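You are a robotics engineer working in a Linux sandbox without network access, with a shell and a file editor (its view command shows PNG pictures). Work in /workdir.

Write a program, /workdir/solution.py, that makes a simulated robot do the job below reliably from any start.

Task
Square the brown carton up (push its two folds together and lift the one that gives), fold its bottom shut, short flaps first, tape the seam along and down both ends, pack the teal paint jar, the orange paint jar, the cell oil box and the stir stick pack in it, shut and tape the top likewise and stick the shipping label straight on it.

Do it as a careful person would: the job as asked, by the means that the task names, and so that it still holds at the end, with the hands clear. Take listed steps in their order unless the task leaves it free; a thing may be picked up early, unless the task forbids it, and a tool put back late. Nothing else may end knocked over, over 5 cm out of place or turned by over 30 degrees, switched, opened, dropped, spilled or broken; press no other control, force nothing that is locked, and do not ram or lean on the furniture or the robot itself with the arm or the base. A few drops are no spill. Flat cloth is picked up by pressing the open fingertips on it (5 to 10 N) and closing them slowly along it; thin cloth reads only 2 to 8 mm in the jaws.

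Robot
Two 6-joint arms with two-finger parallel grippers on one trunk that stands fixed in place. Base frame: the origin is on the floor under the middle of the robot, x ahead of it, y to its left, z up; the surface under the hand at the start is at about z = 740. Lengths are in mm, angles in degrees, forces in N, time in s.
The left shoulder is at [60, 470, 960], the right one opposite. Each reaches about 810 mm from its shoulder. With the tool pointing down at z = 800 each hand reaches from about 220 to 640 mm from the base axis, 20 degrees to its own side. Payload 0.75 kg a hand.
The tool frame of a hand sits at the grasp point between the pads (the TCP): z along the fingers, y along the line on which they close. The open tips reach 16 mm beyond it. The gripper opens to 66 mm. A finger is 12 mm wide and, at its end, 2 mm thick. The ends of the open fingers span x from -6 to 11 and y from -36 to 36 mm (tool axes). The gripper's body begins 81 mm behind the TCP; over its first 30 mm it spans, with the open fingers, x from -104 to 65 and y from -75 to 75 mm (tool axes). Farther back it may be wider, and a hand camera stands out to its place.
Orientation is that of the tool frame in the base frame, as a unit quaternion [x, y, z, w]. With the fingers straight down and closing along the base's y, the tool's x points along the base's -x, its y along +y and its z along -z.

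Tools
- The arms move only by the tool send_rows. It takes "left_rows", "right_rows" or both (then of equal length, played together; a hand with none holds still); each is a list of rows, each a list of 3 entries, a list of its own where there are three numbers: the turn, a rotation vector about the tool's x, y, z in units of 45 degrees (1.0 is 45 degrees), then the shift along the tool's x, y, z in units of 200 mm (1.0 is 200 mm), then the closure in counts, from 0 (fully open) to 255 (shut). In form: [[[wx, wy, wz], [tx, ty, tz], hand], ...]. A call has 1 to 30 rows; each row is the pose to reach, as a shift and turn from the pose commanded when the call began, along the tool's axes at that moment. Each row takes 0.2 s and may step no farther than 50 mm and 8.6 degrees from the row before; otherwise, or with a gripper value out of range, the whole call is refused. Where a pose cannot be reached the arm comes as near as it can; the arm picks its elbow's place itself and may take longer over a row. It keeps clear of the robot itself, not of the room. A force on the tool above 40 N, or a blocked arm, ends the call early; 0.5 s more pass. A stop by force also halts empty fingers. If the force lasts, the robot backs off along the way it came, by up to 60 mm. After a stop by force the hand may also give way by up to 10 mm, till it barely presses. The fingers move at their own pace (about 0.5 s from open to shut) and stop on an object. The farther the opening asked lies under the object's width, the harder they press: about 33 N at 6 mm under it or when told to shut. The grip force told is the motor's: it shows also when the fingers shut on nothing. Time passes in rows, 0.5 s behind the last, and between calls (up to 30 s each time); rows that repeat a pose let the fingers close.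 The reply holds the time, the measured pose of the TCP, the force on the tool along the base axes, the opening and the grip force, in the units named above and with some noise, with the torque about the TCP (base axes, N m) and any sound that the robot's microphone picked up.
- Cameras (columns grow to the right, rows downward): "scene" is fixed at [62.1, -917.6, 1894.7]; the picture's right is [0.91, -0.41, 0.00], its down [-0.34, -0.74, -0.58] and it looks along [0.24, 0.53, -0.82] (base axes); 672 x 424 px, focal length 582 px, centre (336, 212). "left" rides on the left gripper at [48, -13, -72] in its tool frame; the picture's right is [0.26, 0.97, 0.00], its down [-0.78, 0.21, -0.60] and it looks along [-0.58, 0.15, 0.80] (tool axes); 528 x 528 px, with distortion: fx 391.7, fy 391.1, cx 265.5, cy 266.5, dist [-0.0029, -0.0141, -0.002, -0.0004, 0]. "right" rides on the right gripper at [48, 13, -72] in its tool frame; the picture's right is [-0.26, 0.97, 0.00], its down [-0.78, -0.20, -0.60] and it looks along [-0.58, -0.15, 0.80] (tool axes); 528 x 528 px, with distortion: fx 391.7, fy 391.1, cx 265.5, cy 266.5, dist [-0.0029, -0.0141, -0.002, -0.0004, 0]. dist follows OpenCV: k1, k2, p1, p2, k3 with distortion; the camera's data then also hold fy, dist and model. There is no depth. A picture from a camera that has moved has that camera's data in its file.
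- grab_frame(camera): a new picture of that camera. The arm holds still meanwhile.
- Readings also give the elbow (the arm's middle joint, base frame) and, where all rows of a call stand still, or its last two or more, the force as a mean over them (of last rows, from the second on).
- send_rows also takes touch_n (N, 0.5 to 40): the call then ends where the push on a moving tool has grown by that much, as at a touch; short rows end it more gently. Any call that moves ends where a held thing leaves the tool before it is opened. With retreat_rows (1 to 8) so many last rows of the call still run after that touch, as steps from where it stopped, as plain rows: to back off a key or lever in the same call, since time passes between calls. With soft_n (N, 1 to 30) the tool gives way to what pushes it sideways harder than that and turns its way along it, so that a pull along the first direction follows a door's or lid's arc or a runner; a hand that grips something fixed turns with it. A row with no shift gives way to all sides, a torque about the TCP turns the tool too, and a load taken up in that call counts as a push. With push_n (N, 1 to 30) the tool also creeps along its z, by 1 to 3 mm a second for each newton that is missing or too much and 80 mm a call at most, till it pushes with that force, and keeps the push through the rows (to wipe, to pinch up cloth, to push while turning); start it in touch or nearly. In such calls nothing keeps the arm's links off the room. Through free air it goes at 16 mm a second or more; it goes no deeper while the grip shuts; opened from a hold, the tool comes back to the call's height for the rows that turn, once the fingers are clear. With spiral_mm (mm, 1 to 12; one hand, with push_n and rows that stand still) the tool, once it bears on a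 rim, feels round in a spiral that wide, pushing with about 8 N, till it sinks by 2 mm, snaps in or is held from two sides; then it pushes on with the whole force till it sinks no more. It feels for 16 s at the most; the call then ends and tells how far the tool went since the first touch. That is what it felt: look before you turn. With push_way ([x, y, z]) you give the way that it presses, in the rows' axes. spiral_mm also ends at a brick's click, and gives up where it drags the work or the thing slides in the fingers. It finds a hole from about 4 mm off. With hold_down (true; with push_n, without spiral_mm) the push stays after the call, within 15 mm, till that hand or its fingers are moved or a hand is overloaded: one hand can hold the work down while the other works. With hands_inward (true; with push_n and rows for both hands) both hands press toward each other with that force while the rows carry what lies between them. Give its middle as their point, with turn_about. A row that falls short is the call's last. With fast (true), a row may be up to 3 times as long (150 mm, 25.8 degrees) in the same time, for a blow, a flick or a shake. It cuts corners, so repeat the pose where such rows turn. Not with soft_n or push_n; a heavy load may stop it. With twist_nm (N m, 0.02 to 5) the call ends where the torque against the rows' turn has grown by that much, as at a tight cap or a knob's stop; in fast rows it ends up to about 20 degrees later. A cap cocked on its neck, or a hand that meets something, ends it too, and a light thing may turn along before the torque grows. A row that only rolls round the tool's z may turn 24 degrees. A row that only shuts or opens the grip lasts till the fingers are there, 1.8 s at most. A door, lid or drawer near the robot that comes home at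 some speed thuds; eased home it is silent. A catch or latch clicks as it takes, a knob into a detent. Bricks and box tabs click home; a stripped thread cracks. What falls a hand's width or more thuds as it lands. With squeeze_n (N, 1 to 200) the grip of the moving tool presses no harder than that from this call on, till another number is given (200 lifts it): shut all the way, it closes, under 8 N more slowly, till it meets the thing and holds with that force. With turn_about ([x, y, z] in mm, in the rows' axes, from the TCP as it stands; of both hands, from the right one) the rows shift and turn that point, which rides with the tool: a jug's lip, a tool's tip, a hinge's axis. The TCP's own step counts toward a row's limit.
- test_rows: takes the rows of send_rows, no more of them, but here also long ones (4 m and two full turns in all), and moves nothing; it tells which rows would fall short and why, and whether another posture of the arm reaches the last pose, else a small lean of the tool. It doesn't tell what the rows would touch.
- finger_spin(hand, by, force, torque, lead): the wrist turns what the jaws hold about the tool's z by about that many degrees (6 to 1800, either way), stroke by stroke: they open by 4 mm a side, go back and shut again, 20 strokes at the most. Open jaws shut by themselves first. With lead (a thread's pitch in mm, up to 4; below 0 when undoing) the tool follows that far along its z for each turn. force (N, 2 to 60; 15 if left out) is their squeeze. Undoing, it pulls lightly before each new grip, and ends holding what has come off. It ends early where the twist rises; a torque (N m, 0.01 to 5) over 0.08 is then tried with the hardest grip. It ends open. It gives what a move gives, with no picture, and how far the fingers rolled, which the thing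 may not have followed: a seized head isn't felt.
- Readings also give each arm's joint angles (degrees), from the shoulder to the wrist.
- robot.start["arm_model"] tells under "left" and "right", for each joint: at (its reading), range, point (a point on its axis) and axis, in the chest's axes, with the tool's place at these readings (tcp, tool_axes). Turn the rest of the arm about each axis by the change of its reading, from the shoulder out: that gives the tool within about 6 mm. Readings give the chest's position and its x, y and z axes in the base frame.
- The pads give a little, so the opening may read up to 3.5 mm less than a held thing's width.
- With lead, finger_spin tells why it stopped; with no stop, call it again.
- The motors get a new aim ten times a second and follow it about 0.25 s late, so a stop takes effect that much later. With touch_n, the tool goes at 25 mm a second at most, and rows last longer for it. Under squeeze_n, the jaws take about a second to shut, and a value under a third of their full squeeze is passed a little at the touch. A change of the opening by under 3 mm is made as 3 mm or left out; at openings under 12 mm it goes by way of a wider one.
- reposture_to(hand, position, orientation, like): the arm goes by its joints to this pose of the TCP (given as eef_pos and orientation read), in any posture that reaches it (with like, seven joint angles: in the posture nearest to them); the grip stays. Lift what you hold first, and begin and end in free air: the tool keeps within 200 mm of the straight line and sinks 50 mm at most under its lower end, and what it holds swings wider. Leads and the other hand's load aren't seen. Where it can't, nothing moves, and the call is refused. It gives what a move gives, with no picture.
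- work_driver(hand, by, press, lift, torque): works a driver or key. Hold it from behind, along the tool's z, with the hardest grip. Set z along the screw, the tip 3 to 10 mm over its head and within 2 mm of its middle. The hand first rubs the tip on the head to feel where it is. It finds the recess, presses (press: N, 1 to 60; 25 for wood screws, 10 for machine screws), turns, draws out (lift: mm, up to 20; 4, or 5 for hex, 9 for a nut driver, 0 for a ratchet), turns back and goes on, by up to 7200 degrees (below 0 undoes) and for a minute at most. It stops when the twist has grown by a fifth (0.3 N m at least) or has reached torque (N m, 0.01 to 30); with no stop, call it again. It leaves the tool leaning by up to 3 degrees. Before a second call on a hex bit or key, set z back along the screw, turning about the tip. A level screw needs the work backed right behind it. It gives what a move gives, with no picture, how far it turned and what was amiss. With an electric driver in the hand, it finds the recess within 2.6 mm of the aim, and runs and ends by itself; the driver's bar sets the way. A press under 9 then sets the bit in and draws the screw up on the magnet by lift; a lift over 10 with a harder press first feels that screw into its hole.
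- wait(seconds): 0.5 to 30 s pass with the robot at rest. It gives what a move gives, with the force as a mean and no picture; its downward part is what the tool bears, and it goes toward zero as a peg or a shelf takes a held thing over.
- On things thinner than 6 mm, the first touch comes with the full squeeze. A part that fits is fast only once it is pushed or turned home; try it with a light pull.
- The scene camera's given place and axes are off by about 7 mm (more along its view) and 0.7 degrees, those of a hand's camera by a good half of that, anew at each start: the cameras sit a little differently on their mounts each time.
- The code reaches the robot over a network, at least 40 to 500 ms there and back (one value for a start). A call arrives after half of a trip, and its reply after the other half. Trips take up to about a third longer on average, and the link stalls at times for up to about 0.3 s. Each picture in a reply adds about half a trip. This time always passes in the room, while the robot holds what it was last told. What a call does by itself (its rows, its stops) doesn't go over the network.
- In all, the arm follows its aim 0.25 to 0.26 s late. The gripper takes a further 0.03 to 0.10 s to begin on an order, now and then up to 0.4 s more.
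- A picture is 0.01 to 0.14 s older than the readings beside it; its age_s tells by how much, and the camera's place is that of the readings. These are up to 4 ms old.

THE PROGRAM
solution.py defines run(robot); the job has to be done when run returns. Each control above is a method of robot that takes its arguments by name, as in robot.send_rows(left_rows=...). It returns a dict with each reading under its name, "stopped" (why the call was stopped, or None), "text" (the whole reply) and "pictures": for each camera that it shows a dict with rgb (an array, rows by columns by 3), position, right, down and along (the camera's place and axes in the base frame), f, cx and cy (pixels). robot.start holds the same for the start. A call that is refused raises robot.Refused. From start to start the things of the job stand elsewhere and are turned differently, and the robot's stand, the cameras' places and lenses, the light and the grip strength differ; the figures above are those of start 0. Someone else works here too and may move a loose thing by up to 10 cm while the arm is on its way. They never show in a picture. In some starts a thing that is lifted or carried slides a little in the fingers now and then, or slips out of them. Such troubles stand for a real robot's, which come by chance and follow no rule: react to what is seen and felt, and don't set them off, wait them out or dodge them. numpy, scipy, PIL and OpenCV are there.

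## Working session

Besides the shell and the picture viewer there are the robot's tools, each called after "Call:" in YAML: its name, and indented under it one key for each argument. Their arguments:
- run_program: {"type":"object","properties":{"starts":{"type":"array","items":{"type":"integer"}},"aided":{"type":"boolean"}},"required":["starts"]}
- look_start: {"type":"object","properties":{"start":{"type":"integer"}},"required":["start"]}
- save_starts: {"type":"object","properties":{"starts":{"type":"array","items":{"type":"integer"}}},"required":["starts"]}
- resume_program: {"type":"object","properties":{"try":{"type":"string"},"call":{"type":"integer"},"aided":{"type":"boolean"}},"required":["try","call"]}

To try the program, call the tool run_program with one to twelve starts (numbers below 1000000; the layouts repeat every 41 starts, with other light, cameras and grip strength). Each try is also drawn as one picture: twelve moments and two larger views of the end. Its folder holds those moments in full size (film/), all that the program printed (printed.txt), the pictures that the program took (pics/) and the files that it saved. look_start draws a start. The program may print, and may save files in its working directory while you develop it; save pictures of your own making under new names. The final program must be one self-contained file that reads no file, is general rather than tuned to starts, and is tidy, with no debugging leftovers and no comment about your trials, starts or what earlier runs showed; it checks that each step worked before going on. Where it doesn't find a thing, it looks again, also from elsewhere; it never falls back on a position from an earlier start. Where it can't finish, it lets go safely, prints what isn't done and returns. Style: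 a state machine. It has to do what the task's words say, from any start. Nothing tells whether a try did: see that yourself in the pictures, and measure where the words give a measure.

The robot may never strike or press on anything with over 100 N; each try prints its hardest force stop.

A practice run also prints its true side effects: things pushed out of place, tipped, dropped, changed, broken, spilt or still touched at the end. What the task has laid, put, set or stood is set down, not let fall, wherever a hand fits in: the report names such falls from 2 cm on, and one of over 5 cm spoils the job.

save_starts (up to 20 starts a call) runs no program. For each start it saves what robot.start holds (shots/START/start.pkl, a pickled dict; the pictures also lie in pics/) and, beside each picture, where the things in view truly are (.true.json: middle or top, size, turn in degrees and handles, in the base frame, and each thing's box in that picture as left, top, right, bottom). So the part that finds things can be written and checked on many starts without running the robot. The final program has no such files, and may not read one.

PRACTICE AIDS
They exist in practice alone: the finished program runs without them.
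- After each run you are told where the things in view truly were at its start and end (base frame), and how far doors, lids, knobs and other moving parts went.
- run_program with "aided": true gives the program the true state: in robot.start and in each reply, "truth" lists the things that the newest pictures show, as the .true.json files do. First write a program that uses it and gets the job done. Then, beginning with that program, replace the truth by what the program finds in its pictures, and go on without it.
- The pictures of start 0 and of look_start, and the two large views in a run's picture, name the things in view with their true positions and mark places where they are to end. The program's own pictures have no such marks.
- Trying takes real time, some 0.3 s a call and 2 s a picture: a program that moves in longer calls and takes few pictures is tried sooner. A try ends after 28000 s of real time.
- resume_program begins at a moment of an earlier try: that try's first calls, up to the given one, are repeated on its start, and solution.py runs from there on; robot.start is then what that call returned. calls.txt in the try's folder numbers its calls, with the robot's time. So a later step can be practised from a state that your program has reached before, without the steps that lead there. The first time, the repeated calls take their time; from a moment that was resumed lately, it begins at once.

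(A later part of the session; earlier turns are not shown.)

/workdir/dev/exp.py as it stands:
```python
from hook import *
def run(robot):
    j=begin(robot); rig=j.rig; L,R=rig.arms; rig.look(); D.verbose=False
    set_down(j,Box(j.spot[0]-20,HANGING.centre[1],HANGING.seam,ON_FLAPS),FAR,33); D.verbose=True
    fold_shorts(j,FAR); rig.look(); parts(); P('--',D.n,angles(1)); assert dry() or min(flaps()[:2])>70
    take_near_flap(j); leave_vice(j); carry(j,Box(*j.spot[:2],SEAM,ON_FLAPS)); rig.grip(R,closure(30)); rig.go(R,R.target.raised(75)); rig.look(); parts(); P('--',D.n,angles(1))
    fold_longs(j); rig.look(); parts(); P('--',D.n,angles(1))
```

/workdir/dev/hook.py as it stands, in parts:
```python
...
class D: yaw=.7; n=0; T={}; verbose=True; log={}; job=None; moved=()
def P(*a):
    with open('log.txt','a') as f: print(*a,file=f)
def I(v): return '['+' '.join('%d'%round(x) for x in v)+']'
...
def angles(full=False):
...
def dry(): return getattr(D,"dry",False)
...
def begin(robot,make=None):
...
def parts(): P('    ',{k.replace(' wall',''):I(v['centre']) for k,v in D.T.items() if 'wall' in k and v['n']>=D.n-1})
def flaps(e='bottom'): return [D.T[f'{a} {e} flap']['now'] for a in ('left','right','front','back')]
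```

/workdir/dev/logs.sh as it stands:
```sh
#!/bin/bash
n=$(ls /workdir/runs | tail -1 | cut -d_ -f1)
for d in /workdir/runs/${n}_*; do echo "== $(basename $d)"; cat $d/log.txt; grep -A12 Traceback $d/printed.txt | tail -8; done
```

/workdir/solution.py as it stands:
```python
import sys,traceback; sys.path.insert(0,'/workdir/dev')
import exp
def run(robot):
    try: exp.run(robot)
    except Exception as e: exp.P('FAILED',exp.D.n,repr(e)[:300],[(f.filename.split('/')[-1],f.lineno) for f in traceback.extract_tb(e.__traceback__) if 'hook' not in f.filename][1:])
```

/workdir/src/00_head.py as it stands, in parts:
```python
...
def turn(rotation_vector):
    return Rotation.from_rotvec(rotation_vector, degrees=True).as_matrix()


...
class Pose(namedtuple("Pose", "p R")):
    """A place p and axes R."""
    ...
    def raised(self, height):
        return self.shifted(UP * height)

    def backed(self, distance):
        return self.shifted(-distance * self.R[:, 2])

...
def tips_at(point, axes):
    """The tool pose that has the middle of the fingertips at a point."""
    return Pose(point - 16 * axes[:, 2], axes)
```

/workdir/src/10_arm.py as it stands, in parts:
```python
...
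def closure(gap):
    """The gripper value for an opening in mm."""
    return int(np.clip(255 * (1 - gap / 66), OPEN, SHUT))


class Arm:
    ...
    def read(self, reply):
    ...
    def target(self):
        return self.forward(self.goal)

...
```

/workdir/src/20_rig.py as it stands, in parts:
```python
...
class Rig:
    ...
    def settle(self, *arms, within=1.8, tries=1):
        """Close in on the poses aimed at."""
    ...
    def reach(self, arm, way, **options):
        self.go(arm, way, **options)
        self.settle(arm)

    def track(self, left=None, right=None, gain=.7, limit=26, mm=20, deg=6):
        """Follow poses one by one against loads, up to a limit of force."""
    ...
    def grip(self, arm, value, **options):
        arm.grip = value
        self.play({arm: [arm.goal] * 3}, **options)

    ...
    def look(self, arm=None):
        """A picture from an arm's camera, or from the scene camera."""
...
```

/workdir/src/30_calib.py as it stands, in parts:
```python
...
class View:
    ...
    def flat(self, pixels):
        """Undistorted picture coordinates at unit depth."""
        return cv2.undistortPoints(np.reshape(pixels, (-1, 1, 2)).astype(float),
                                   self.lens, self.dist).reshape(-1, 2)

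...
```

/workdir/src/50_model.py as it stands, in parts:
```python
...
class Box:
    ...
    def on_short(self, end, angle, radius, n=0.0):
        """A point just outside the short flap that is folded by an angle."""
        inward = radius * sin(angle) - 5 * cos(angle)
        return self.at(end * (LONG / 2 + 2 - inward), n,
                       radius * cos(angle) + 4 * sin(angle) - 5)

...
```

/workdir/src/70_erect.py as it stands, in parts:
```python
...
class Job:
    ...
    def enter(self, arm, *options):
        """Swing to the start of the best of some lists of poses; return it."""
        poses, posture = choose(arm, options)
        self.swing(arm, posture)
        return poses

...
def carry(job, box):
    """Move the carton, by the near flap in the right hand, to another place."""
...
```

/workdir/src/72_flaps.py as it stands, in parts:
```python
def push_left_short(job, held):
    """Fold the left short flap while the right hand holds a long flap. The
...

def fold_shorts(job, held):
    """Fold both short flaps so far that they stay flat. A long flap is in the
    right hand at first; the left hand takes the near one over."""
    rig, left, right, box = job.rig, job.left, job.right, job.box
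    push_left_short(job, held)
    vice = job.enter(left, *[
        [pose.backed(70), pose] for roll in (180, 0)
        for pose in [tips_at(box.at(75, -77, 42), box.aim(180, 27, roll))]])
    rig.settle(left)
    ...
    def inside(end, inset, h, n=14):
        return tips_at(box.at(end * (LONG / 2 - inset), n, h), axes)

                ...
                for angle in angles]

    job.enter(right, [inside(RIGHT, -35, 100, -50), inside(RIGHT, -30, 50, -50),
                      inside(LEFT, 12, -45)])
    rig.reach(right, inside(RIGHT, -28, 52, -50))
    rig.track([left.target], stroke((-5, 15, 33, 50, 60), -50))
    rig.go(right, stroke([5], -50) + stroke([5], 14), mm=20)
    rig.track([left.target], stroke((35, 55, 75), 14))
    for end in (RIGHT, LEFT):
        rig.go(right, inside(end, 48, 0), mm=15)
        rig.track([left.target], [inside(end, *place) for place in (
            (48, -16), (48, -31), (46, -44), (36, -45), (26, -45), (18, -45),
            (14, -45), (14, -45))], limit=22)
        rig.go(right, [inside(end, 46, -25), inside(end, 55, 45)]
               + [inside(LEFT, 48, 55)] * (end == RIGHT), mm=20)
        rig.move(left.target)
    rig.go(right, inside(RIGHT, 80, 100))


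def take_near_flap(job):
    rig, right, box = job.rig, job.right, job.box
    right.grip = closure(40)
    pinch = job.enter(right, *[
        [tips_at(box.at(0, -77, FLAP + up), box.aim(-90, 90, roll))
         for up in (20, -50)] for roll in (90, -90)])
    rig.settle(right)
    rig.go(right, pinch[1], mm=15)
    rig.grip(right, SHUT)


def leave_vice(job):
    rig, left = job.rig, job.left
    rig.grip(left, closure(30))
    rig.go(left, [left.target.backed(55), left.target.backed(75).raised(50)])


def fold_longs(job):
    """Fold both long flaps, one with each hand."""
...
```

```bash
cd /workdir && cat src/25_route.py src/50_model.py src/70_erect.py dev/hook.py dev/l.sh dev/d.sh
```

```text
# ---------------------------------------------------------------- routes

HAND_POINTS = np.array(
    [(x, y, z) for x, half, depths in (
        (-22, 75, (-81, -111)), (22, 75, (-81, -111)), (65, 28, (-81, -111)),
        (-104, 25, (-81, -130)), (-32, 42, (-140, -220)),
        (32, 42, (-140, -220)), (0, 36, (16,)))
     for y in (-half, half) for z in depths], float)


def headroom(arm, q, heaps):
    """How far the hand and what it holds stay above the platform, the things
    on the table, the leaflet behind them, and heaps (centre, radius)."""
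    points = arm.forward(q).at(np.vstack([HAND_POINTS, *arm.held]))
    floor = np.maximum(TABLE + np.where(points[:, 0] < 215, 97, 80),
                       TABLE + 2 * (points[:, 0] - 610))
    for centre, radius in heaps:
        outside = np.maximum(0, norm((points - centre)[:, :2], axis=1) - radius)
        floor = np.maximum(floor, centre[2] - 3 * outside)
    return (points[:, 2] - floor).min()


def branches(arm, poses):
    """(joint margin, first posture) for the ways to run through the poses."""
    dense = spread([[poses[0]] + list(poses)], 25, 6)[0]
    found = []
    for q in arm.postures(poses[0]):
        path = arm.follow(q, dense)
        if path:
            found.append((min(min(arm.margin(x), abs(x[4]) + 3,
                                  x[2] - CRANK - 5) for x in path), q))
    return found


def choose(arm, options):
    """The list of poses, and its first posture, that suits the arm best."""
    rated = [(min(margin, 15) - .02 * np.abs(q - arm.goal).sum() - .3 * i, i, q)
             for i, poses in enumerate(options)
             for margin, q in branches(arm, poses)]
    if not rated:
        raise Trouble(f"out of the {arm.name} arm's reach")
    _, i, q = max(rated, key=lambda entry: entry[0])
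    return options[i], q


def route(arm, goal, heaps):
    """Postures by which the arm swings to the goal and keeps its headroom."""
    def lifted(q, by):
        return q + vec(0, -.55, -.3, 0, 0, 0) * by

    need = min(10, headroom(arm, arm.goal, heaps) - 8,
               headroom(arm, goal, heaps) - 8)
    middle = (arm.goal + goal) / 2
    ways = [[]] + [[lifted(middle, by)] for by in (10, 20, 35)] + [
        [lifted(arm.goal, by), lifted(goal, by)] for by in (10, 20, 35, 50)]
    for way in ways:
        stops = [arm.goal] + way + [goal]
        if all(headroom(arm, q, heaps) >= need and arm.margin(q) >= 0
               for a, b in zip(stops, stops[1:])
               for q in np.linspace(a, b, 12)):
            return stops[1:]
    raise Trouble(f"no free way for the {arm.name} arm")


# ---------------------------------------------------------------- the carton

LONG, SHORT, WALL, FLAP, CARD = 210.0, 150.0, 101.0, 75.0, 3.5
HALF_LONG, HALF_SHORT = LONG / 2 + CARD, SHORT / 2 + CARD
SEAM = 150          # the seam's azimuth in which the gun can run along it
NEAR, FAR = RIGHT, LEFT = -1, 1


class Box:
    """The standing carton. s runs along its seam toward the robot's left, n
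    across it away from the robot, and h up from the top of its shut flaps."""

    def __init__(self, x, y, seam, top):
        self.seam, self.top = seam, top
        self.centre = vec(x, y, top)
        self.along, self.across = heading(self.seam), heading(self.seam - 90)

    def at(self, s, n, h):
        return self.centre + s * self.along + n * self.across + h * UP

    def aim(self, off_seam, dip, roll=0):
        return aim(self.seam + off_seam, dip, roll)

    def on_short(self, end, angle, radius, n=0.0):
        """A point just outside the short flap that is folded by an angle."""
        inward = radius * sin(angle) - 5 * cos(angle)
        return self.at(end * (LONG / 2 + 2 - inward), n,
                       radius * cos(angle) + 4 * sin(angle) - 5)

    def on_long(self, side, angle, radius, s=0.0):
        inward = radius * sin(angle) - 5 * cos(angle)
        return self.at(s, side * (SHORT / 2 + 2 - inward),
                       radius * cos(angle) + 2 * sin(angle) - 2)


ON_FLAPS, ON_BOTTOM = TABLE + 178.8, TABLE + 106.5      # heights of its top


# ---------------------------------------------------------------- the job

Flat = namedtuple("Flat", "centre along deep")
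HANGING = Box(350, -205, 95, ON_FLAPS + 55)


class Job:
    """What is known of the work, and the moves that all steps share."""

    def __init__(self, robot):
        self.rig = Rig(robot)
        self.left, self.right = self.rig.arms
        self.heaps = []
        self.spot = vec(370, -120, TABLE)
        self.box = None

    def swing(self, arm, posture):
        for stop in route(arm, posture, self.heaps):
            self.rig.swing(**{arm.name: stop})

    def enter(self, arm, *options):
        """Swing to the start of the best of some lists of poses; return it."""
        poses, posture = choose(arm, options)
        self.swing(arm, posture)
        return poses

    def park(self, *arms):
        for arm in arms:
            self.swing(arm, PARK)

    def stands(self, box):
        self.box = box
        self.heaps = [(box.at(0, 0, FLAP), 135)]
        return box


def open_carton(job):
    """Push the two folds together and lift the right one, which gives."""
    rig, left, right = job.rig, job.left, job.right
    flat = see_flat(job)
    u, yaw = flat.along, azimuth(flat.along)
    fixed = flat.centre - 180 * u + 2.5 * UP
    giving = flat.centre + 180 * u + 8.5 * UP
    left.grip = right.grip = SHUT

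    def approach(fold, out, axes):
        return [tips_at(fold + 10 * out + up * UP, axes) for up in (100, 0)]

    radial = azimuth(fixed - left.shoulder)
    blocking = job.enter(left, *[
        approach(fixed, -u, axes) + [tips_at(fixed + 70 * u + 150 * UP,
                                             turn(-28 * flat.deep) @ axes)]
        for dip in (62, 52, 44) for az in (yaw, (yaw + radial) / 2, radial)
        for axes in [aim(az, dip, -90)]])
    pushing = job.enter(right, *[
        approach(giving, u, axes) + [tips_at(giving - 150 * u + 140 * UP, axes)]
        for roll in (0, 180) for dip in (88, 78)
        for axes in [turn(24 * flat.deep) @ aim(yaw + 90, dip, roll)]])

    def press(pose, force, **options):
        rig.move(left.target, pose, push={left: force * u, right: -force * u},
                 **options)
        return norm(left.tips - right.tips)

    def gives(left_up, right_up):
        """The tips must bear at the height of the creases to get a lever."""
        ready = blocking[1].raised(left_up), pushing[1].raised(right_up)
        rig.move(*ready, mm=25)
        rig.settle(left, right, within=1, tries=2)
        touching = ready[1].shifted(-13 * u)
        rig.move(ready[0].shifted(13 * u), touching, mm=6, relax=False)
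        span = press(touching, 9)
        for force, lift in ((14, 10), (18, 22), (22, 36), (25, 48), (27, 62)):
            if press(touching.raised(lift), force) < span - 5.5:
                return force * (right.tips[2] > TABLE + 25)
        press(touching, 9)
        return 0

    force = gives(0, 0) or gives(1.5, -2) or gives(-1.5, 1.5) or gives(0, -5)
    require(force, "the fold did not give")
    touching = pushing[1]
    hinge = left.tips + (LONG + 2) * u + UP
    holding = left.target
    below = 2

    def corners(angle, tilt):
        """Both tips at the folds, the tube opened and rolled by two angles."""
        low = hinge + (LONG + 2) * (sin(tilt) * UP - cos(tilt) * u) - UP
        high = (hinge + (SHORT * cos(angle - tilt) + 3) * u
                + (SHORT * sin(angle - tilt) - below) * UP)
        return (tips_at(low, turn(-.6 * tilt * flat.deep) @ holding.R),
                tips_at(high, touching.R))

    for angle, share in ((32, .45), (46, .3), (60, .25), (72, .25)):
        press(corners(angle, 0)[1], share * force, mm=12)
        out, up = (right.tips - hinge) @ np.c_[u, UP]
        if angle > 40:
            below = 2 + np.clip(np.sqrt(SHORT ** 2 - (out - 3) ** 2) - up, 0, 20)
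    for angle, tilt, force in ((80, 7, 7), (92, 18, 7), (106, 29, 7),
                               (120, 38, 7), (134, 47, 8),
                               (115, 33, 5), (95, 15, 2), (80, 2, 0)):
        rig.move(*corners(angle, tilt), mm=12,
                 push={left: force * u, right: -force * u})
    back = right.target.shifted(65 * u)
    rig.move(holding.backed(15), back, mm=15)
    rig.move(blocking[0], back.raised(50))


def stand_carton(job):
    """Take the lying tube by its upper near flap and hang it bottom up."""
    rig, left, right = job.rig, job.left, job.right
    flat, skew = see_lying(job)
    job.heaps = [(flat.centre + 140 * UP, 200)]
    job.park(left)
    edge = (flat.centre + (SHORT * cos(skew) - 75) * flat.along
            - (WALL / 2 + FLAP) * flat.deep + (SHORT * sin(skew) + 5) * UP)
    yaw = azimuth(flat.deep)
    hang = HANGING.at(0, 84, 58)

    def way(roll):
        axes = aim(yaw, 32, roll)
        bite = Pose(edge + 30 * flat.deep + 8 * UP, axes)
        return [Pose(edge - 20 * flat.deep + 150 * UP, axes),
                Pose(edge - 20 * flat.deep + 35 * UP, axes), bite,
                bite.raised(125), Pose(hang + vec(-100, 0, 20), aim(5, 45, roll)),
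                Pose(hang + vec(-50, 0, 25), aim(5, 70, roll)),
                Pose(hang, aim(5, 96, roll))]

    right.grip = OPEN
    poses = job.enter(right, way(-90), way(90))
    rig.go(right, poses[1:3], mm=12)
    right.grip = SHUT
    rig.go(right, poses[2].raised(25), mm=8)
    rig.go(right, poses[3], mm=15)
    rig.go(right, poses[4:], mm=15, deg=4)


def set_down(job, box, side, depth):
    """Stand the carton that hangs from a long flap, held so deep, on a place;
    let it settle in the fingers and take a new hold."""
    rig, right = job.rig, job.right
    axes = min((box.aim(-90, 90, roll) for roll in (-90, 90)),
               key=lambda axes: norm(rotvec(axes.T @ right.target.R)))
    down = tips_at(box.at(0, 77 * side, FLAP - depth + 4), axes)
    rig.go(right, [down.raised(15), down], mm=15)
    rig.grip(right, closure(14))
    rig.reach(right, tips_at(box.at(0, 77 * side, FLAP - 50), axes))
    rig.grip(right, SHUT)
    job.stands(box)


def carry(job, box):
    """Move the carton, by the near flap in the right hand, to another place."""
    start, old = job.right.target.raised(22), job.box
    job.rig.go(job.right, [
        start.turned(rot_z(share * (box.seam - old.seam)), old.centre)
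        .shifted(share * (box.centre - old.centre))
        for share in np.linspace(0, 1, 5)], mm=20, deg=6)
    set_down(job, box, NEAR, 50)


"dev only: logging, truth, resume"
import sys,glob,json,pickle,os; sys.path.insert(0,'/workdir/dev')
from core import *
import core
class D: yaw=.7; n=0; T={}; verbose=True; log={}; job=None; moved=()
def P(*a):
    with open('log.txt','a') as f: print(*a,file=f)
def I(v): return '['+' '.join('%d'%round(x) for x in v)+']'
def key(r): return (r.get('t'),tuple(r['left_eef_pos']),tuple(r['right_eef_pos']))
def truth(r):
    for t in r.get('truth') or []:
        if not t.get('fixed'):
            t['fixed']=1
            for k in('centre','top'):
                if k in t: t[k]=list(rot_z(D.yaw)@t[k])
            if 'yaw' in t: t['yaw']+=D.yaw
        t['n']=D.n; D.T[t['name'].replace('brown carton ','')]=t
def angles(full=False):
    T={n:t for n,t in D.T.items() if t['n']==D.n}
    g=lambda n:('%d'%T[n]['now'] if n in T else '-')
    w=[T[n]['now'] if n!='back wall' else 180-T[n]['now'] for n in ('left wall','right wall','back wall') if n in T]
    o='W'+('%d'%w[0] if w else '-')
    for e in ('bottom','top')[:1+(full or getattr(D,'top',False))]:
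        s=','.join(g(f'{a} {e} flap') for a in ('left','right','front','back'))
        if s.strip('0,-'): o+=' '+e[0].upper()+':'+s
    if 'inside' in T and (full or getattr(D,'inside',False)): o+=' in'+I(T['inside']['top']+[T['inside']['yaw']])
    return o
class Proxy:
    def __init__(s,robot): s._r=robot; s.start=robot.start; s.Refused=robot.Refused
    def __getattr__(s,name):
        f=getattr(s._r,name)
        def call(**kw):
            r=f(**kw)
            if name=='test_rows': return r
            D.n+=1; truth(r)
            if name=='grab_frame':
                c=kw['camera']; pic=r['pictures'][c]; cv2.imwrite(f'L{D.n:03d}_{c}.png',pic['rgb'][:,:,::-1]); D.last=f'L{D.n:03d}_{c}'
            if r.get('heard'): P('    heard',D.n,r['heard'])
            if 'out of reach' in r.get('text',''): P('    SHORT',D.n,[l[:200] for l in r['text'].split('\n') if 'out of reach' in l])
            if r.get('stopped'): P('    STOPPED',D.n,r['stopped'][:100])
            return r
        return call
Rig.__getstate__=lambda s:{k:v for k,v in s.__dict__.items() if k not in('robot','reply')}
def save(rig):
    D.log[key(rig.reply)]=pickle.dumps((D.job,D.n,D.T,{k:v for k,v in rig.reply.items() if k!='pictures'}))
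    with open('states.bin','ab') as f: pickle.dump((D.n,key(rig.reply),D.log[key(rig.reply)]),f)
def load(f):
    out=[]
    with open(f,'rb') as fh:
        while True:
            try: out.append(pickle.load(fh))
            except Exception: return out
def wrapm(name,after):
    f=getattr(Rig,name)
    def g(s,*a,**k):
        try: r=f(s,*a,**k); return r
        finally: after(s,a,locals().get('r'))
    setattr(Rig,name,g)
def dry(): return getattr(D,"dry",False)
def after_play(s,a,r):
    save(s)
    if D.verbose: P(f'#{D.n}',' '.join(f"{m.name[0]} {I(m.tips)} e{I(m.tips-m.target.at((0,0,16)))} F{I(m.force)} g{m.gap:.0f}" for m in a[0]),angles())
def after_look(s,a,v):
    if v is None: return
    d=dict(v.__dict__); d.pop('rgb'); d['arm']=v.arm and v.arm.name; d['truth']=[t for t in D.T.values() if t['n']==D.n]; d['arms']=[(m.q,m.gap) for m in s.arms]; d['state']=getattr(D.job,'state',None)
    pickle.dump(d,open(D.last+'.pkl','wb'))
wrapm('play',after_play); wrapm('wait',lambda s,a,r:save(s)); wrapm('look',after_look)
class Holder: pass
def begin(robot,make=None):
    "the job object: new, or restored from the moment that is resumed"
    px=Proxy(robot); r=robot.start
    if r['t']>0:
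        best=(1e9,None,None); k0=key(r)
        for f in sorted(glob.glob('/workdir/runs/*/states.bin'),reverse=True)[:80]:
            for n,k,v in load(f):
                d=abs(k[0]-k0[0])*2+np.abs(vec(*k[1],*k[2])-vec(*k0[1],*k0[2])).sum()
                if d<best[0]-1e-6 or (f==best[1] and abs(d-best[0])<1e-6): best=(d,f,v)
            if best[0]<1e-6: break
        D.job,D.n,D.T,_=pickle.loads(best[2])
        px.start=dict(r,pictures=pickle.load(open('/workdir/shots/0/start.pkl','rb'))['pictures'])
        if not isinstance(D.job,Job):
            old=D.job.rig; D.job=Job(px); D.job.rig=old; D.job.left,D.job.right=old.arms
        for k,v in Job(px).__dict__.items(): D.job.__dict__.setdefault(k,v)
        for a in D.job.rig.arms:
            for k,v in Arm(a.name).__dict__.items(): a.__dict__.setdefault(k,v)
        D.job.rig.robot=px; D.job.rig.take(r); P('resumed from',best[1],D.n,'dist %.1f'%best[0])
    elif make: D.job=make(px)
    else: D.job=Job(px)
    truth(r); return D.job
def view(f):
    "a saved look"
    f=f[:-4] if f[-4]=='.' else f; v=View.__new__(View); v.__dict__.update(pickle.load(open(f+'.pkl','rb'))); v.rgb=np.ascontiguousarray(cv2.imread(f+'.png')[:,:,::-1]); v.file=f
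    v.arm=v.arm and Arm(v.arm); return v
core.P=P
def tlook(job):
    v=D.verbose; job.rig.look(); return D.T
def t_flat(job):
    t=tlook(job)['inside']; y=t['yaw']; u,w=heading(y),heading(y+90); c=vec(*t['top'])+44.5*w+75*u; c[2]=TABLE
    return Flat(c,u,w)
def wall_angle():
    c=[(t['n'],t['now'] if n!='back wall' else 180-t['now']) for n,t in D.T.items() if n in('left wall','right wall','back wall')]
    return max(c)[1]
def t_box(job,top=None):
    t=tlook(job)['inside']; top=top or job.box.top; W=wall_angle(); u=heading(t['yaw']); n=np.cross(UP,u)*(1 if top>TABLE+150 else -1)
    c=vec(*t['top'])+75*cos(W)*u+75*(sin(W)-1)*n
    b=Box(c[0],c[1],job.box.seam+wrap(t['yaw']-job.box.seam,180),top); P('   box',I(c),'seam %.0f W %.0f'%(b.seam,W),'age',D.n-t['n']); return job.stands(b)
core.see_flat=t_flat; core.see_box=t_box
def t_lying(job): return t_flat(job),wall_angle()
core.see_lying=t_lying
def parts(): P('    ',{k.replace(' wall',''):I(v['centre']) for k,v in D.T.items() if 'wall' in k and v['n']>=D.n-1})
def flaps(e='bottom'): return [D.T[f'{a} {e} flap']['now'] for a in ('left','right','front','back')]
#!/bin/bash
/workdir/dev/logs.sh | sed 's/ g[0-9]* W/ W/; s/ e\[-\?[0-2] -\?[0-2] -\?[0-2]\]//g' | cut -c1-${W:-170}
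#!/bin/bash
cd /workdir; python3 dev/dry.py "$@" 2>&1 | tail -${N:-8} | cut -c1-250
```

Call:
resume_program:
  try: "063_start7"
  call: 103
  aided: true

```text
start 7: the program ran to its end; ended at 307 s after 58 calls; force stops 0; side effects: kit box left bottom is still touched; kit box front bottom is still touched; picture: runs/069_start7/film.png
truly, at the start (base frame, mm): brown carton middle [393.0, -88.0, 742.0], turned -87.0 degrees; teal paint jar middle [440.0, 258.0, 769.0], turned -91.0 degrees; brown carton inside top [349.0, -90.0, 818.0], turned -87.0 degrees; orange paint jar middle [438.0, 158.0, 769.0], turned -91.0 degrees; cell oil box middle [341.0, 275.0, 766.0], turned -91.0 degrees; stir stick pack middle [339.0, 172.0, 761.0], turned -91.0 degrees; shipping label middle [576.0, 122.0, 815.0], turned -91.0 degrees; order board middle [384.0, 209.0, 744.0], turned -91.0 degrees; brown carton left bottom flap middle [307.0, -62.0, 748.0], turned to 0.0 degrees (shut 90.0, open 0.0); brown carton front bottom flap middle [305.0, -92.0, 742.0], turned to 0.0 degrees (shut 90.0, open 0.0); brown carton left wall middle [392.0, -58.0, 748.0], turned to 2.0 degrees (shut 90.0, open 0.0); brown carton back bottom flap middle [312.0, -242.0, 751.0], turned to 0.0 degrees (shut 90.0, open 0.0); brown carton back wall middle [401.0, -238.0, 751.0], turned to 178.0 degrees (shut 90.0, open 0.0); brown carton left top flap middle [477.0, -53.0, 748.0], turned to 0.0 degrees (shut 90.0, open 0.0); brown carton front top flap middle [482.0, -83.0, 742.0], turned to 0.0 degrees (shut 90.0, open 0.0); brown carton right bottom flap middle [318.0, -272.0, 744.0], turned to -0.0 degrees (shut 90.0, open 0.0)
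truly, at the end (base frame, mm): brown carton middle [281.0, -221.0, 866.0], turned -81.0 degrees; brown carton inside top [357.0, -209.0, 911.0], turned -81.0 degrees; orange paint jar middle [438.0, 158.0, 769.0], turned -91.0 degrees; cell oil box middle [341.0, 275.0, 766.0], turned -91.0 degrees; stir stick pack middle [339.0, 172.0, 761.0], turned -91.0 degrees; shipping label middle [576.0, 122.0, 815.0], turned -91.0 degrees; brown carton left bottom flap middle [343.0, -118.0, 880.0], turned to 152.0 degrees (shut 90.0, open 0.0); brown carton left wall middle [340.0, -100.0, 866.0], turned to 92.5 degrees (shut 90.0, open 0.0); brown carton front bottom flap middle [281.0, -221.0, 955.0], turned to -0.3 degrees (shut 90.0, open 0.0); brown carton back wall middle [432.0, -190.0, 866.0], turned to 87.5 degrees (shut 90.0, open 0.0); brown carton left top flap middle [340.0, -100.0, 782.0], turned to -0.0 degrees (shut 90.0, open 0.0); brown carton back bottom flap middle [435.0, -190.0, 955.0], turned to -4.8 degrees (shut 90.0, open 0.0); brown carton back top flap middle [431.0, -191.0, 778.0], turned to 1.4 degrees (shut 90.0, open 0.0); brown carton right bottom flap middle [366.0, -275.0, 922.0], turned to 76.7 degrees (shut 90.0, open 0.0); brown carton front top flap middle [281.0, -221.0, 778.0], turned to -0.3 degrees (shut 90.0, open 0.0); brown carton right wall middle [373.0, -311.0, 866.0], turned to 92.5 degrees (shut 90.0, open 0.0)
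truly, parts that move: brown carton left bottom flap turns from 90 (shut) to 0 (open) degrees: 0 at the start, 0 to 153 on the way, 152 at the end; brown carton front bottom flap turns from 90 (shut) to 0 (open) degrees: 0 at the start, -2.1 to 0.7 on the way, -0.3 at the end; brown carton left wall turns from 90 (shut) to 0 (open) degrees: 2 at the start, 2 to 94.3 on the way, 92.5 at the end; brown carton back bottom flap turns from 90 (shut) to 0 (open) degrees: 0 at the start, -8.2 to 0 on the way, -4.8 at the end; brown carton back wall turns from 90 (shut) to 0 (open) degrees: 178 at the start, 85.7 to 178 on the way, 87.5 at the end; brown carton left top flap turns from 90 (shut) to 0 (open) degrees: 0 at the start, 0 to 0 on the way, -0 at the end; brown carton front top flap turns from 90 (shut) to 0 (open) degrees: 0 at the start, -0.3 to 2.8 on the way, -0.3 at the end; brown carton right bottom flap turns from 90 (shut) to 0 (open) degrees: -0 at the start, -0 to 134.3 on the way, 76.7 at the end
```

```bash
cd /workdir && dev/l.sh
```

```text
== 069_start7
resumed from /workdir/runs/063_start7/states.bin 103 dist 0.6
#109 l [375 -21 959] F[-5 7 2] W76 B:0,0,0,-1
#110 l [378 -69 967] F[-5 8 0] W76 B:0,0,0,-1
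#111 l [382 -83 973] e[3 3 1] F[-6 11 0] W76 B:4,0,0,-1
#112 l [386 -97 970] e[5 3 -1] F[-7 11 0] W82 B:10,0,0,-1
#113 l [385 -111 969] e[3 2 0] F[-8 13 0] W90 B:15,0,0,-1
#114 l [387 -122 965] e[4 3 2] F[-8 15 1] W90 B:24,0,0,-1
#115 l [388 -133 961] e[4 2 6] F[-7 15 4] W90 B:33,0,0,-2
#116 l [386 -143 953] e[1 -1 6] F[-7 15 4] W90 B:45,0,0,-3
#117 l [343 -96 956] F[8 -11 -2] W90 B:20,0,0,-1
#118 l [342 -117 951] F[-6 10 0] W90 B:20,0,0,-1
#119 l [347 -128 946] e[4 2 4] F[-6 12 1] W90 B:34,0,0,-1
#120 l [349 -137 938] e[5 2 9] F[-5 11 6] W90 B:50,0,0,-1
#121 l [348 -143 922] e[4 -2 7] F[-4 7 6] W90 B:77,0,0,-1
#122 l [336 -147 905] e[-8 -7 2] F[-5 6 5] W90 B:105,0,0,-1
#123 l [337 -74 980] F[8 -11 -1] W90 B:54,0,0,-1
#124 l [263 -74 991] F[6 -9 -2] W90 B:54,0,0,-1
#125 l [260 -74 991] F[3 -8 -3] W90 B:54,0,0,-1
#126 l [268 -136 961] F[-4 9 2] W90 B:54,0,0,-1
#127 l [268 -136 961] F[-3 9 2] W90 B:54,0,0,-1
#128 r [430 -206 943] e[3 -8 -1] F[-2 -1 -1] W90 B:54,0,0,-5
#129 r [416 -198 1016] F[-9 -7 -5] W89 B:54,0,0,-4
#130 r [311 -350 1017] F[4 3 4] W89 B:54,0,0,-4
#131 r [312 -342 969] F[0 1 4] W89 B:54,0,0,-4
#132 l [267 -137 962] F[-2 6 2] g2 r [309 -328 970] F[-5 -5 -4] W89 B:54,7,0,-4
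#133 l [267 -137 962] F[-3 9 4] g2 r [310 -313 968] e[1 -7 -2] F[-5 -9 -4] W89 B:54,19,0,-4
#134 l [270 -136 961] e[3 1 0] F[-1 5 2] g2 r [309 -290 965] F[-3 -9 0] W90 B:54,38,0,-4
#135 l [269 -136 961] e[3 1 1] F[-4 11 4] g2 r [309 -277 956] e[3 -2 1] F[-3 -9 1] W90 B:54,52,0,-4
#136 l [267 -137 961] F[-2 9 6] g2 r [308 -267 949] F[2 -3 6] W89 B:54,62,0,-4
#137 r [372 -311 970] F[-7 -2 -2] W88 B:54,29,0,-4
#138 l [266 -138 961] F[0 4 1] g2 r [371 -286 962] e[0 -5 -1] F[-5 -4 0] W93 B:54,35,0,-4
#139 l [266 -137 961] F[-2 5 2] g2 r [372 -274 951] e[2 -8 1] F[-4 -7 5] W94 B:54,49,-1,-4
#140 l [267 -137 961] F[-1 6 4] g3 r [376 -264 938] e[7 -8 5] F[3 -8 12] W93 B:54,66,-2,-4
#141 r [371 -261 922] e[2 -1 3] F[3 2 7] W92 B:54,84,0,-4
#142 l [264 -138 961] F[0 2 3] g2 r [371 -262 904] F[3 0 6] W92 B:54,103,0,-4
#143 l [265 -138 961] F[-1 3 2] g2 r [371 -260 888] F[1 0 6] W92 B:54,118,0,-4
#144 l [266 -138 961] F[1 0 2] g2 r [369 -262 875] F[3 0 6] W93 B:54,127,0,-4
#145 l [266 -138 961] F[-2 3 2] g2 r [369 -270 874] F[6 7 1] W87 B:54,128,0,-4
#146 l [265 -138 961] F[0 -2 1] g2 r [366 -274 875] e[-5 8 1] F[4 9 1] W86 B:54,128,0,-4
#147 l [265 -138 961] F[3 -9 2] g2 r [366 -278 877] e[-5 12 3] F[4 12 3] W86 B:54,128,0,-4
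#148 l [266 -138 961] F[6 -16 2] g3 r [368 -281 878] e[-4 13 4] F[0 16 4] W86 B:54,128,-1,-4
#149 l [266 -138 961] F[5 -17 2] g3 r [370 -287 875] e[-2 8 1] F[-3 15 12] W86 B:54,134,-1,-4
#150 r [359 -148 975] F[-6 -7 -3] W87 B:54,76,0,-4
#151 l [268 -135 962] F[4 -8 -3] W87 B:54,76,0,-4
#152 r [359 -147 921] F[2 1 6] W87 B:86,76,0,-4
#153 l [267 -135 962] F[3 -7 -4] g2 r [359 -147 907] e[0 0 4] F[1 1 7] W87 B:107,76,0,-4
#154 l [267 -137 961] F[-3 9 4] g2 r [359 -147 889] F[0 0 6] W87 B:132,76,0,-4
#155 l [268 -137 961] F[-2 9 3] g2 r [359 -149 873] e[0 -4 -2] F[2 -1 6] W87 B:144,76,0,-4
#156 l [268 -138 961] F[-3 9 3] g2 r [361 -141 872] e[3 -6 -2] F[-5 -9 0] W92 B:144,76,0,-4
#157 l [268 -138 961] F[4 -8 -2] g2 r [359 -129 872] e[2 -4 -2] F[-3 -10 0] W92 B:152,76,0,-4
#158 l [268 -137 961] F[4 -5 0] g3 r [359 -122 873] e[3 -5 -1] F[-6 -14 0] W92 B:153,76,0,-4
    SHORT 159 ['left hand out of reach, approached as far as the arm can: row 1 (row 1: the arm would meet the other arm; short by 7.0 mm and 1.0 degrees)']
#161 l [270 -135 961] F[1 -1 0] g3 r [361 -120 873] F[4 5 1] W92 B:152,76,0,-4
FAILED 161 Stopped('a pose was out of reach') [('exp.py', 5), ('72_flaps.py', 59), ('20_rig.py', 126), ('20_rig.py', 71)]
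```

```bash
cd /workdir && python3 - <<'E'
s=open('src/72_flaps.py').read()
a=s.index("    for end in (RIGHT, LEFT):\n"); b=s.index("    rig.go(right, inside(RIGHT, 80, 100))")
s=s[:a]+'''    for end in (RIGHT, LEFT):
        rig.go(right, inside(end, 38, 0), mm=15)
        rig.track(right=[inside(end, *place) for place in (
            (37, -17), (33, -30), (27, -40), (21, -45), (19, -45))], limit=22)
        rig.go(right, [inside(end, 40, -25), inside(end, 55, 45)]
               + [inside(LEFT, 38, 55)] * (end == RIGHT), mm=20)
'''+s[b:]
open('src/72_flaps.py','w').write(s)
E
dev/d.sh 063 103 | tail -3
```

```text
    with open(f,'rb') as fh:
         ~~~~^^^^^^^^
FileNotFoundError: [Errno 2] No such file or directory: '/workdir/runs/063/states.bin'
```

Call:
resume_program:
  try: "063_start7"
  call: 103
  aided: true

```text
start 7: the program ran to its end; ended at 353 s after 78 calls; force stops 0; side effects: kit box back bottom is still touched; kit box front bottom is still touched; picture: runs/070_start7/film.png
truly, at the start (base frame, mm): brown carton middle [393.0, -88.0, 742.0], turned -87.0 degrees; teal paint jar middle [440.0, 258.0, 769.0], turned -91.0 degrees; brown carton inside top [349.0, -90.0, 818.0], turned -87.0 degrees; orange paint jar middle [438.0, 158.0, 769.0], turned -91.0 degrees; cell oil box middle [341.0, 275.0, 766.0], turned -91.0 degrees; stir stick pack middle [339.0, 172.0, 761.0], turned -91.0 degrees; shipping label middle [576.0, 122.0, 815.0], turned -91.0 degrees; order board middle [384.0, 209.0, 744.0], turned -91.0 degrees; brown carton left bottom flap middle [307.0, -62.0, 748.0], turned to 0.0 degrees (shut 90.0, open 0.0); brown carton front bottom flap middle [305.0, -92.0, 742.0], turned to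 0.0 degrees (shut 90.0, open 0.0); brown carton left wall middle [392.0, -58.0, 748.0], turned to 2.0 degrees (shut 90.0, open 0.0); brown carton back bottom flap middle [312.0, -242.0, 751.0], turned to 0.0 degrees (shut 90.0, open 0.0); brown carton back wall middle [401.0, -238.0, 751.0], turned to 178.0 degrees (shut 90.0, open 0.0); brown carton left top flap middle [477.0, -53.0, 748.0], turned to 0.0 degrees (shut 90.0, open 0.0); brown carton front top flap middle [482.0, -83.0, 742.0], turned to 0.0 degrees (shut 90.0, open 0.0); brown carton right bottom flap middle [318.0, -272.0, 744.0], turned to -0.0 degrees (shut 90.0, open 0.0)
truly, at the end (base frame, mm): brown carton middle [356.0, -174.0, 866.0], turned -37.0 degrees; cell oil box middle [341.0, 275.0, 766.0], turned -91.0 degrees; shipping label middle [576.0, 122.0, 815.0], turned -91.0 degrees; brown carton front bottom flap middle [357.0, -172.0, 955.0], turned to 3.3 degrees (shut 90.0, open 0.0); brown carton back bottom flap middle [441.0, -59.0, 954.0], turned to 16.4 degrees (shut 90.0, open 0.0); brown carton back wall middle [448.0, -51.0, 866.0], turned to 89.5 degrees (shut 90.0, open 0.0); brown carton right bottom flap middle [457.0, -155.0, 921.0], turned to 78.4 degrees (shut 90.0, open 0.0); brown carton right wall middle [487.0, -177.0, 866.0], turned to 90.5 degrees (shut 90.0, open 0.0); brown carton front top flap middle [355.0, -175.0, 778.0], turned to -1.5 degrees (shut 90.0, open 0.0); brown carton left top flap middle [317.0, -47.0, 782.0], turned to 0.0 degrees (shut 90.0, open 0.0); brown carton right top flap middle [487.0, -177.0, 782.0], turned to -0.0 degrees (shut 90.0, open 0.0); label feeder middle [602.0, 121.0, 777.0], turned -91.0 degrees; order board middle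 [384.0, 209.0, 744.0], turned -91.0 degrees; rumpled yellow t-shirt middle [607.0, 283.0, 776.0], its own corners (two of the hem, then the upper outer ends) [[607.0, 363.0, 742.0], [618.0, 290.0, 742.0], [515.0, 236.0, 741.0], [690.0, 338.0, 741.0]], the middle of its top edge [594.0, 201.0, 745.0], 19% lying open
truly, parts that move: brown carton left bottom flap turns from 90 (shut) to 0 (open) degrees: 0 at the start, 0 to 154.2 on the way, 84.7 at the end; brown carton front bottom flap turns from 90 (shut) to 0 (open) degrees: 0 at the start, -2.1 to 12.5 on the way, 3.3 at the end; brown carton left wall turns from 90 (shut) to 0 (open) degrees: 2 at the start, 2 to 94 on the way, 90.5 at the end; brown carton back bottom flap turns from 90 (shut) to 0 (open) degrees: 0 at the start, -8.2 to 17.2 on the way, 16.4 at the end; brown carton back wall turns from 90 (shut) to 0 (open) degrees: 178 at the start, 86 to 178 on the way, 89.5 at the end; brown carton left top flap turns from 90 (shut) to 0 (open) degrees: 0 at the start, 0 to 0 on the way, 0 at the end; brown carton front top flap turns from 90 (shut) to 0 (open) degrees: 0 at the start, -1.6 to 2.7 on the way, -1.5 at the end; brown carton right bottom flap turns from 90 (shut) to 0 (open) degrees: -0 at the start, -0 to 142.7 on the way, 78.4 at the end
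```

```bash
cd /workdir && dev/l.sh | tail -n +32
```

```text
#138 l [267 -138 961] F[-1 4 3] g2 r [371 -286 962] e[0 -5 -1] F[-3 -4 -1] W92 B:57,35,0,-4
#139 l [266 -136 961] F[4 -8 -3] g2 r [371 -271 951] e[2 -5 1] F[-3 -6 4] W94 B:57,50,-1,-4
#140 l [266 -136 961] F[-3 10 4] g3 r [374 -261 937] e[5 -5 4] F[1 -5 10] W93 B:57,67,-1,-4
#141 r [369 -265 925] e[-1 5 6] F[4 5 5] W92 B:57,79,0,-4
#142 r [368 -269 906] e[-2 3 4] F[1 2 7] W91 B:56,103,0,-4
#143 r [370 -275 887] F[0 2 7] W91 B:56,127,0,-4
#144 r [370 -280 877] F[1 3 4] W87 B:56,134,0,-4
#145 r [370 -285 873] e[-2 3 -1] F[3 6 2] W86 B:56,140,0,-4
#146 r [371 -289 873] F[5 8 -1] W86 B:56,142,0,-4
#147 r [359 -138 974] F[-6 -7 -4] W87 B:56,77,0,-4
#148 r [360 -138 922] e[2 -1 3] F[0 0 7] W87 B:78,77,0,-4
#149 r [360 -137 907] e[2 -1 6] F[1 1 9] W87 B:109,77,0,-4
#150 r [359 -134 888] F[2 -1 6] W91 B:134,77,0,-4
#151 r [358 -129 877] e[1 -3 -2] F[-4 -8 2] W92 B:147,77,0,-4
#152 r [358 -124 874] e[2 -4 0] F[-5 -10 6] W92 B:154,77,0,-4
#153 r [359 -122 874] e[3 -4 0] F[-6 -14 2] W92 B:154,77,0,-4
#154 r [357 -154 963] e[-3 0 -1] F[0 0 -5] W92 B:84,77,0,-4
#155 r [364 -229 1019] F[6 6 1] W92 B:84,77,0,-4
     {'left': '[337 -102 866]', 'back': '[425 -196 866]', 'right': '[361 -314 866]'}
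-- 156 W92 B:84,77,0,-4 in[350 -211 911 -84]
#157 r [273 -213 1013] F[6 7 2] W92 B:84,77,0,-4
#158 r [273 -213 944] F[1 1 5] W92 B:84,77,0,-4
#159 r [273 -213 943] F[2 2 6] W91 B:84,77,0,-4
#160 l [265 -137 960] F[-3 8 2] W91 B:84,77,0,-4
#161 l [259 -70 1043] F[-1 -2 -4] W91 B:84,77,0,-4
#162 r [329 -187 964] e[-3 -1 -1] F[-6 -6 -3] W87 B:84,77,-2,-4
#163 r [330 -186 947] F[0 0 3] W87 B:84,77,-1,-4
#164 r [330 -186 947] F[1 1 2] W87 B:84,77,-1,-4
#165 r [330 -186 943] F[0 1 3] W87 B:84,77,-1,-4
#166 r [330 -187 943] F[-2 -1 4] W87 B:84,77,0,-4
#167 r [330 -187 943] F[1 2 1] W87 B:84,77,0,-4
#168 r [330 -188 1018] F[1 0 -5] W87 B:84,77,0,-4
     {'left': '[282 -71 866]', 'back': '[416 -58 866]', 'right': '[468 -175 866]'}
-- 169 W87 B:84,77,0,-4 in[373 -121 911 -29]
#170 r [299 -217 1029] e[-3 1 0] F[6 2 2] W87 B:84,77,0,-4
#172 l [420 -13 1029] F[-7 9 -3] W87 B:84,77,0,-4
#173 l [415 -21 963] F[1 -3 3] g0 r [306 -207 963] F[1 0 4] W87 B:84,77,0,-4
#174 l [414 -22 963] F[-5 8 -1] W87 B:84,77,0,-4
#175 l [404 -38 969] F[-6 10 -2] g0 r [316 -192 966] e[-1 0 -3] F[-6 -4 0] W87 B:84,77,0,-4
#176 l [406 -46 968] e[8 4 1] F[-5 12 0] g0 r [323 -181 965] F[-6 -7 0] W87 B:84,77,3,0
#177 l [407 -53 965] e[15 8 4] F[-3 14 0] g0 r [330 -171 961] e[0 -3 0] F[-10 -8 1] W89 B:84,77,9,11
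#178 l [417 -55 962] e[30 15 10] F[-1 19 7] g0 r [335 -164 953] e[-1 -5 0] F[-13 -15 5] W90 B:84,78,12,15
    STOPPED 179 stopped in row 1 (left hand): the arm was blocked; the commanded pose is now the measured one
#181 l [431 -49 962] F[4 -6 1] g0 r [340 -158 942] F[2 0 0] W90 B:84,78,3,16
FAILED 181 Stopped('stopped in row 1 (left hand): the arm was blocked; the commanded pose is now the measured one') [('exp.py', 7), ('72_flaps.py', 103), ('20_rig.py', 12
```

```bash
cd /workdir && python3 - <<'E'
s=open('src/72_flaps.py').read()
a=s.index("def fold_shorts(job, held):"); b=s.index("def take_near_flap(job):")
s=s[:a]+'''def hand_over(job, held):
    """The left hand takes the near flap; the right one lets its flap go."""
    rig, left, right, box = job.rig, job.left, job.right, job.box
    vice = job.enter(left, *[
        [pose.backed(70), pose] for roll in (180, 0)
        for pose in [tips_at(box.at(77, -77, 42), box.aim(180, 27, roll))]])
    rig.settle(left)
    rig.go(left, vice[1], mm=14)
    rig.grip(left, SHUT)
    rig.grip(right, closure(30))
    rig.go(right, Pose(right.target.p + 72 * UP - 8 * held * box.across,
                       turn(8 * box.along) @ right.target.R))


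def inside(box, end, inset, h, n=14, lean=0):
    """The pose with the fingertips so far from an end wall, between the long
    flaps, and leaning toward that wall."""
    return tips_at(box.at(end * (LONG / 2 - inset), n, h),
                   turn(lean * end * box.across) @ box.aim(-90, 80))


def push_right_short(job):
    rig, left, right, box = job.rig, job.left, job.right, job.box

    def stroke(angles, n):
        return [tips_at(box.on_short(RIGHT, angle, 58, n), box.aim(-90, 80))
                for angle in angles]

    right.grip = SHUT
    job.enter(right, [inside(box, RIGHT, -35, 100, -50),
                      inside(box, RIGHT, -30, 50, -50),
                      inside(box, LEFT, 12, -45, lean=14)])
    rig.reach(right, inside(box, RIGHT, -28, 52, -50))
    rig.track([left.target], stroke((-5, 15, 33, 50, 60), -50))
    rig.go(right, stroke([5], -50) + stroke([5], 14), mm=20)
    rig.track([left.target], stroke((35, 55, 75), 14))


def crease(job, end):
    """Press a short flap deep into the carton, so that it stays flat."""
    rig, right, box = job.rig, job.right, job.box
    rig.go(right, inside(box, end, 36, 0), mm=15)
    rig.track(right=[inside(box, end, inset, h, lean=14) for inset, h in (
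        (34, -17), (28, -29), (20, -37), (13, -41), (7, -42), (1, -42))],
        limit=17)
    rig.go(right, [inside(box, end, 36, -25), inside(box, end, 55, 55)], mm=20)


def fold_shorts(job, held):
    """Fold both short flaps; a long flap is in the right hand at first."""
    push_left_short(job, held)
    hand_over(job, held)
    push_right_short(job)
    crease(job, RIGHT)
    job.rig.go(job.right, inside(job.box, LEFT, 36, 55))
    crease(job, LEFT)
    job.rig.go(job.right, inside(job.box, RIGHT, 80, 100))


'''+s[b:]
open('src/72_flaps.py','w').write(s)
open('dev/exp.py','w').write('''from hook import *
def run(robot):
    j=begin(robot); rig=j.rig; L,R=rig.arms
    P(I(inside(j.box,RIGHT,20,-40,lean=14).R[:,2]*100))
    crease(j,RIGHT); rig.go(R,inside(j.box,LEFT,36,55)); crease(j,LEFT); rig.go(R,inside(j.box,RIGHT,80,100))
    rig.look(); parts(); P('--',D.n,angles(1)); assert dry() or min(flaps()[:2])>82; D.verbose=False
    take_near_flap(j); leave_vice(j); carry(j,Box(*j.spot[:2],SEAM,ON_FLAPS)); rig.grip(R,closure(30)); rig.go(R,R.target.raised(75)); rig.look(); parts(); P('--',D.n,angles(1)); D.verbose=True
    fold_longs(j); rig.look(); parts(); P('--',D.n,angles(1))
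''')
E
cat dev/dry.py | head -40; N=60 dev/d.sh 070_start7 140 | head -4;  dev/d.sh 070_start7 140 | tail -2
```

```text
#!/usr/bin/env python3
# usage: dry.py RUN CALL | dry.py START  -- kinematic dry run of solution.py (lines starting with ! and failures are shown; -v all)
import sys,os,json,pickle,runpy; sys.path.insert(0,'/workdir/dev')
from hook import *
import hook,core
args=[a for a in sys.argv[1:] if a!='-v']
class Fake:
    class Refused(Exception): pass
    def __init__(s,r): s.start=r; s.r=dict(r); s.A={h:Arm(h) for h in('left','right')}
    def reply(s): s.r=dict(s.r); s.r['t']+=1; s.r['stopped']=None; s.r['heard']=None; return s.r
    def put(s,h):
        a=getattr(D.job.rig,h); q=a.goal-a.offset; p=a.forward(q); s.r=dict(s.r)
        s.r[h+'_eef_pos']=p.p.tolist(); s.r[h+'_orientation']=Rotation.from_matrix(p.R).as_quat().tolist(); s.r[h+'_joint angles']=np.insert(q,2,0).tolist(); s.r[h+'_ft_force']=[0,0,0]
        s.r[h+'_finger_gap']=max(66*(1-a.grip/255),getattr(D,'fakegap',0))
    def send_rows(s,**kw):
        for h in s.A:
            if kw.get(h+'_rows'): s.put(h)
        return s.reply()
    def reposture_to(s,**kw): return s.reply()
    def wait(s,**kw): return s.reply()
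    def grab_frame(s,camera):
        pic=dict(PICS[camera])
        if camera!='scene':
            a=getattr(D.job.rig,camera); c=a.told.then(a.mount); pic.update(position=c.p,right=c.R[:,0],down=c.R[:,1],along=c.R[:,2])
        return dict(pictures={camera:pic},truth=list(D.T.values() and [dict(t) for t in D.T.values()]))
st=args[0].split('start')[-1]; st=int(st)%41
r=pickle.load(open(f'/workdir/shots/{st}/start.pkl','rb')); PICS=r['pictures']
if len(args)>1: r=pickle.loads([v for n,k,v in load(f'/workdir/runs/{args[0]}/states.bin') if n==int(args[1])][-1])[3]
else:
    r['truth']=[t for c in ('scene','left','right') for t in json.load(open(f'/workdir/shots/{st}/pics/000_{c}.true.json'))['things']]
    core.adjust=lambda v:(np.zeros(30),np.zeros(30),1)
if len(args)>1 and not r.get('truth'): r['truth']=[]
core.require=lambda ok,msg: ok or P('   (would fail:',msg,')')
os.makedirs('/tmp/dry',exist_ok=True); os.chdir('/tmp/dry'); os.system('rm -f /tmp/dry/*'); D.dry=True
if len(args)>1: r['t']=r['t']
runpy.run_path('/workdir/solution.py')['run'](Fake(r))
print(''.join(l for l in open('log.txt') if '-v' in sys.argv or l.startswith(('!','FAILED'))),end=''); print('dry end',D.n)
dry end 187
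dry end 187
```

```bash
cd /workdir && head -3 /tmp/dry/log.txt
```

```text
resumed from /workdir/runs/070_start7/states.bin 140 dist 0.0
[19 -22 -96]
#141 r [370 -273 919] e[0 0 0] F[0 0 0] g0 W93 B:57,67,-1,-4
```

Call:
resume_program:
  try: "070_start7"
  call: 140
  aided: true

```text
start 7: the program ran to its end; ended at 362 s after 48 calls; force stops 0; side effects: none; picture: runs/071_start7/film.png
truly, at the start (base frame, mm): brown carton middle [393.0, -88.0, 742.0], turned -87.0 degrees; teal paint jar middle [440.0, 258.0, 769.0], turned -91.0 degrees; brown carton inside top [349.0, -90.0, 818.0], turned -87.0 degrees; orange paint jar middle [438.0, 158.0, 769.0], turned -91.0 degrees; cell oil box middle [341.0, 275.0, 766.0], turned -91.0 degrees; stir stick pack middle [339.0, 172.0, 761.0], turned -91.0 degrees; shipping label middle [576.0, 122.0, 815.0], turned -91.0 degrees; order board middle [384.0, 209.0, 744.0], turned -91.0 degrees; brown carton left bottom flap middle [307.0, -62.0, 748.0], turned to 0.0 degrees (shut 90.0, open 0.0); brown carton front bottom flap middle [305.0, -92.0, 742.0], turned to 0.0 degrees (shut 90.0, open 0.0); brown carton left wall middle [392.0, -58.0, 748.0], turned to 2.0 degrees (shut 90.0, open 0.0); brown carton back bottom flap middle [312.0, -242.0, 751.0], turned to 0.0 degrees (shut 90.0, open 0.0); brown carton back wall middle [401.0, -238.0, 751.0], turned to 178.0 degrees (shut 90.0, open 0.0); brown carton left top flap middle [477.0, -53.0, 748.0], turned to 0.0 degrees (shut 90.0, open 0.0); brown carton front top flap middle [482.0, -83.0, 742.0], turned to 0.0 degrees (shut 90.0, open 0.0); brown carton right bottom flap middle [318.0, -272.0, 744.0], turned to -0.0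 degrees (shut 90.0, open 0.0)
truly, at the end (base frame, mm): brown carton middle [340.0, -183.0, 866.0], turned -34.0 degrees; cell oil box middle [341.0, 275.0, 766.0], turned -91.0 degrees; shipping label middle [576.0, 122.0, 815.0], turned -91.0 degrees; brown carton front bottom flap middle [354.0, -162.0, 946.0], turned to 41.8 degrees (shut 90.0, open 0.0); brown carton back bottom flap middle [409.0, -78.0, 943.0], turned to 47.7 degrees (shut 90.0, open 0.0); brown carton left bottom flap middle [326.0, -80.0, 911.0], turned to 92.9 degrees (shut 90.0, open 0.0); brown carton right bottom flap middle [439.0, -158.0, 915.0], turned to 86.7 degrees (shut 90.0, open 0.0); brown carton back wall middle [425.0, -55.0, 866.0], turned to 89.6 degrees (shut 90.0, open 0.0); brown carton right wall middle [471.0, -178.0, 866.0], turned to 90.4 degrees (shut 90.0, open 0.0); brown carton front top flap middle [341.0, -182.0, 778.0], turned to 1.0 degrees (shut 90.0, open 0.0); brown carton left top flap middle [294.0, -59.0, 782.0], turned to 0.0 degrees (shut 90.0, open 0.0); brown carton right top flap middle [471.0, -179.0, 782.0], turned to -0.0 degrees (shut 90.0, open 0.0); label feeder middle [602.0, 121.0, 777.0], turned -91.0 degrees; order board middle [384.0, 209.0, 744.0], turned -91.0 degrees
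truly, parts that move: brown carton left bottom flap turns from 90 (shut) to 0 (open) degrees: 0 at the start, 0 to 167.7 on the way, 92.9 at the end; brown carton front bottom flap turns from 90 (shut) to 0 (open) degrees: 0 at the start, -2.2 to 80.9 on the way, 41.8 at the end; brown carton left wall turns from 90 (shut) to 0 (open) degrees: 2 at the start, 2 to 94 on the way, 90.4 at the end; brown carton back bottom flap turns from 90 (shut) to 0 (open) degrees: 0 at the start, -8.2 to 90.6 on the way, 47.7 at the end; brown carton back wall turns from 90 (shut) to 0 (open) degrees: 178 at the start, 86 to 178 on the way, 89.6 at the end; brown carton left top flap turns from 90 (shut) to 0 (open) degrees: 0 at the start, 0 to 0 on the way, 0 at the end; brown carton front top flap turns from 90 (shut) to 0 (open) degrees: 0 at the start, -1.6 to 1.9 on the way, 1 at the end; brown carton right bottom flap turns from 90 (shut) to 0 (open) degrees: -0 at the start, -0 to 156.3 on the way, 86.7 at the end
```

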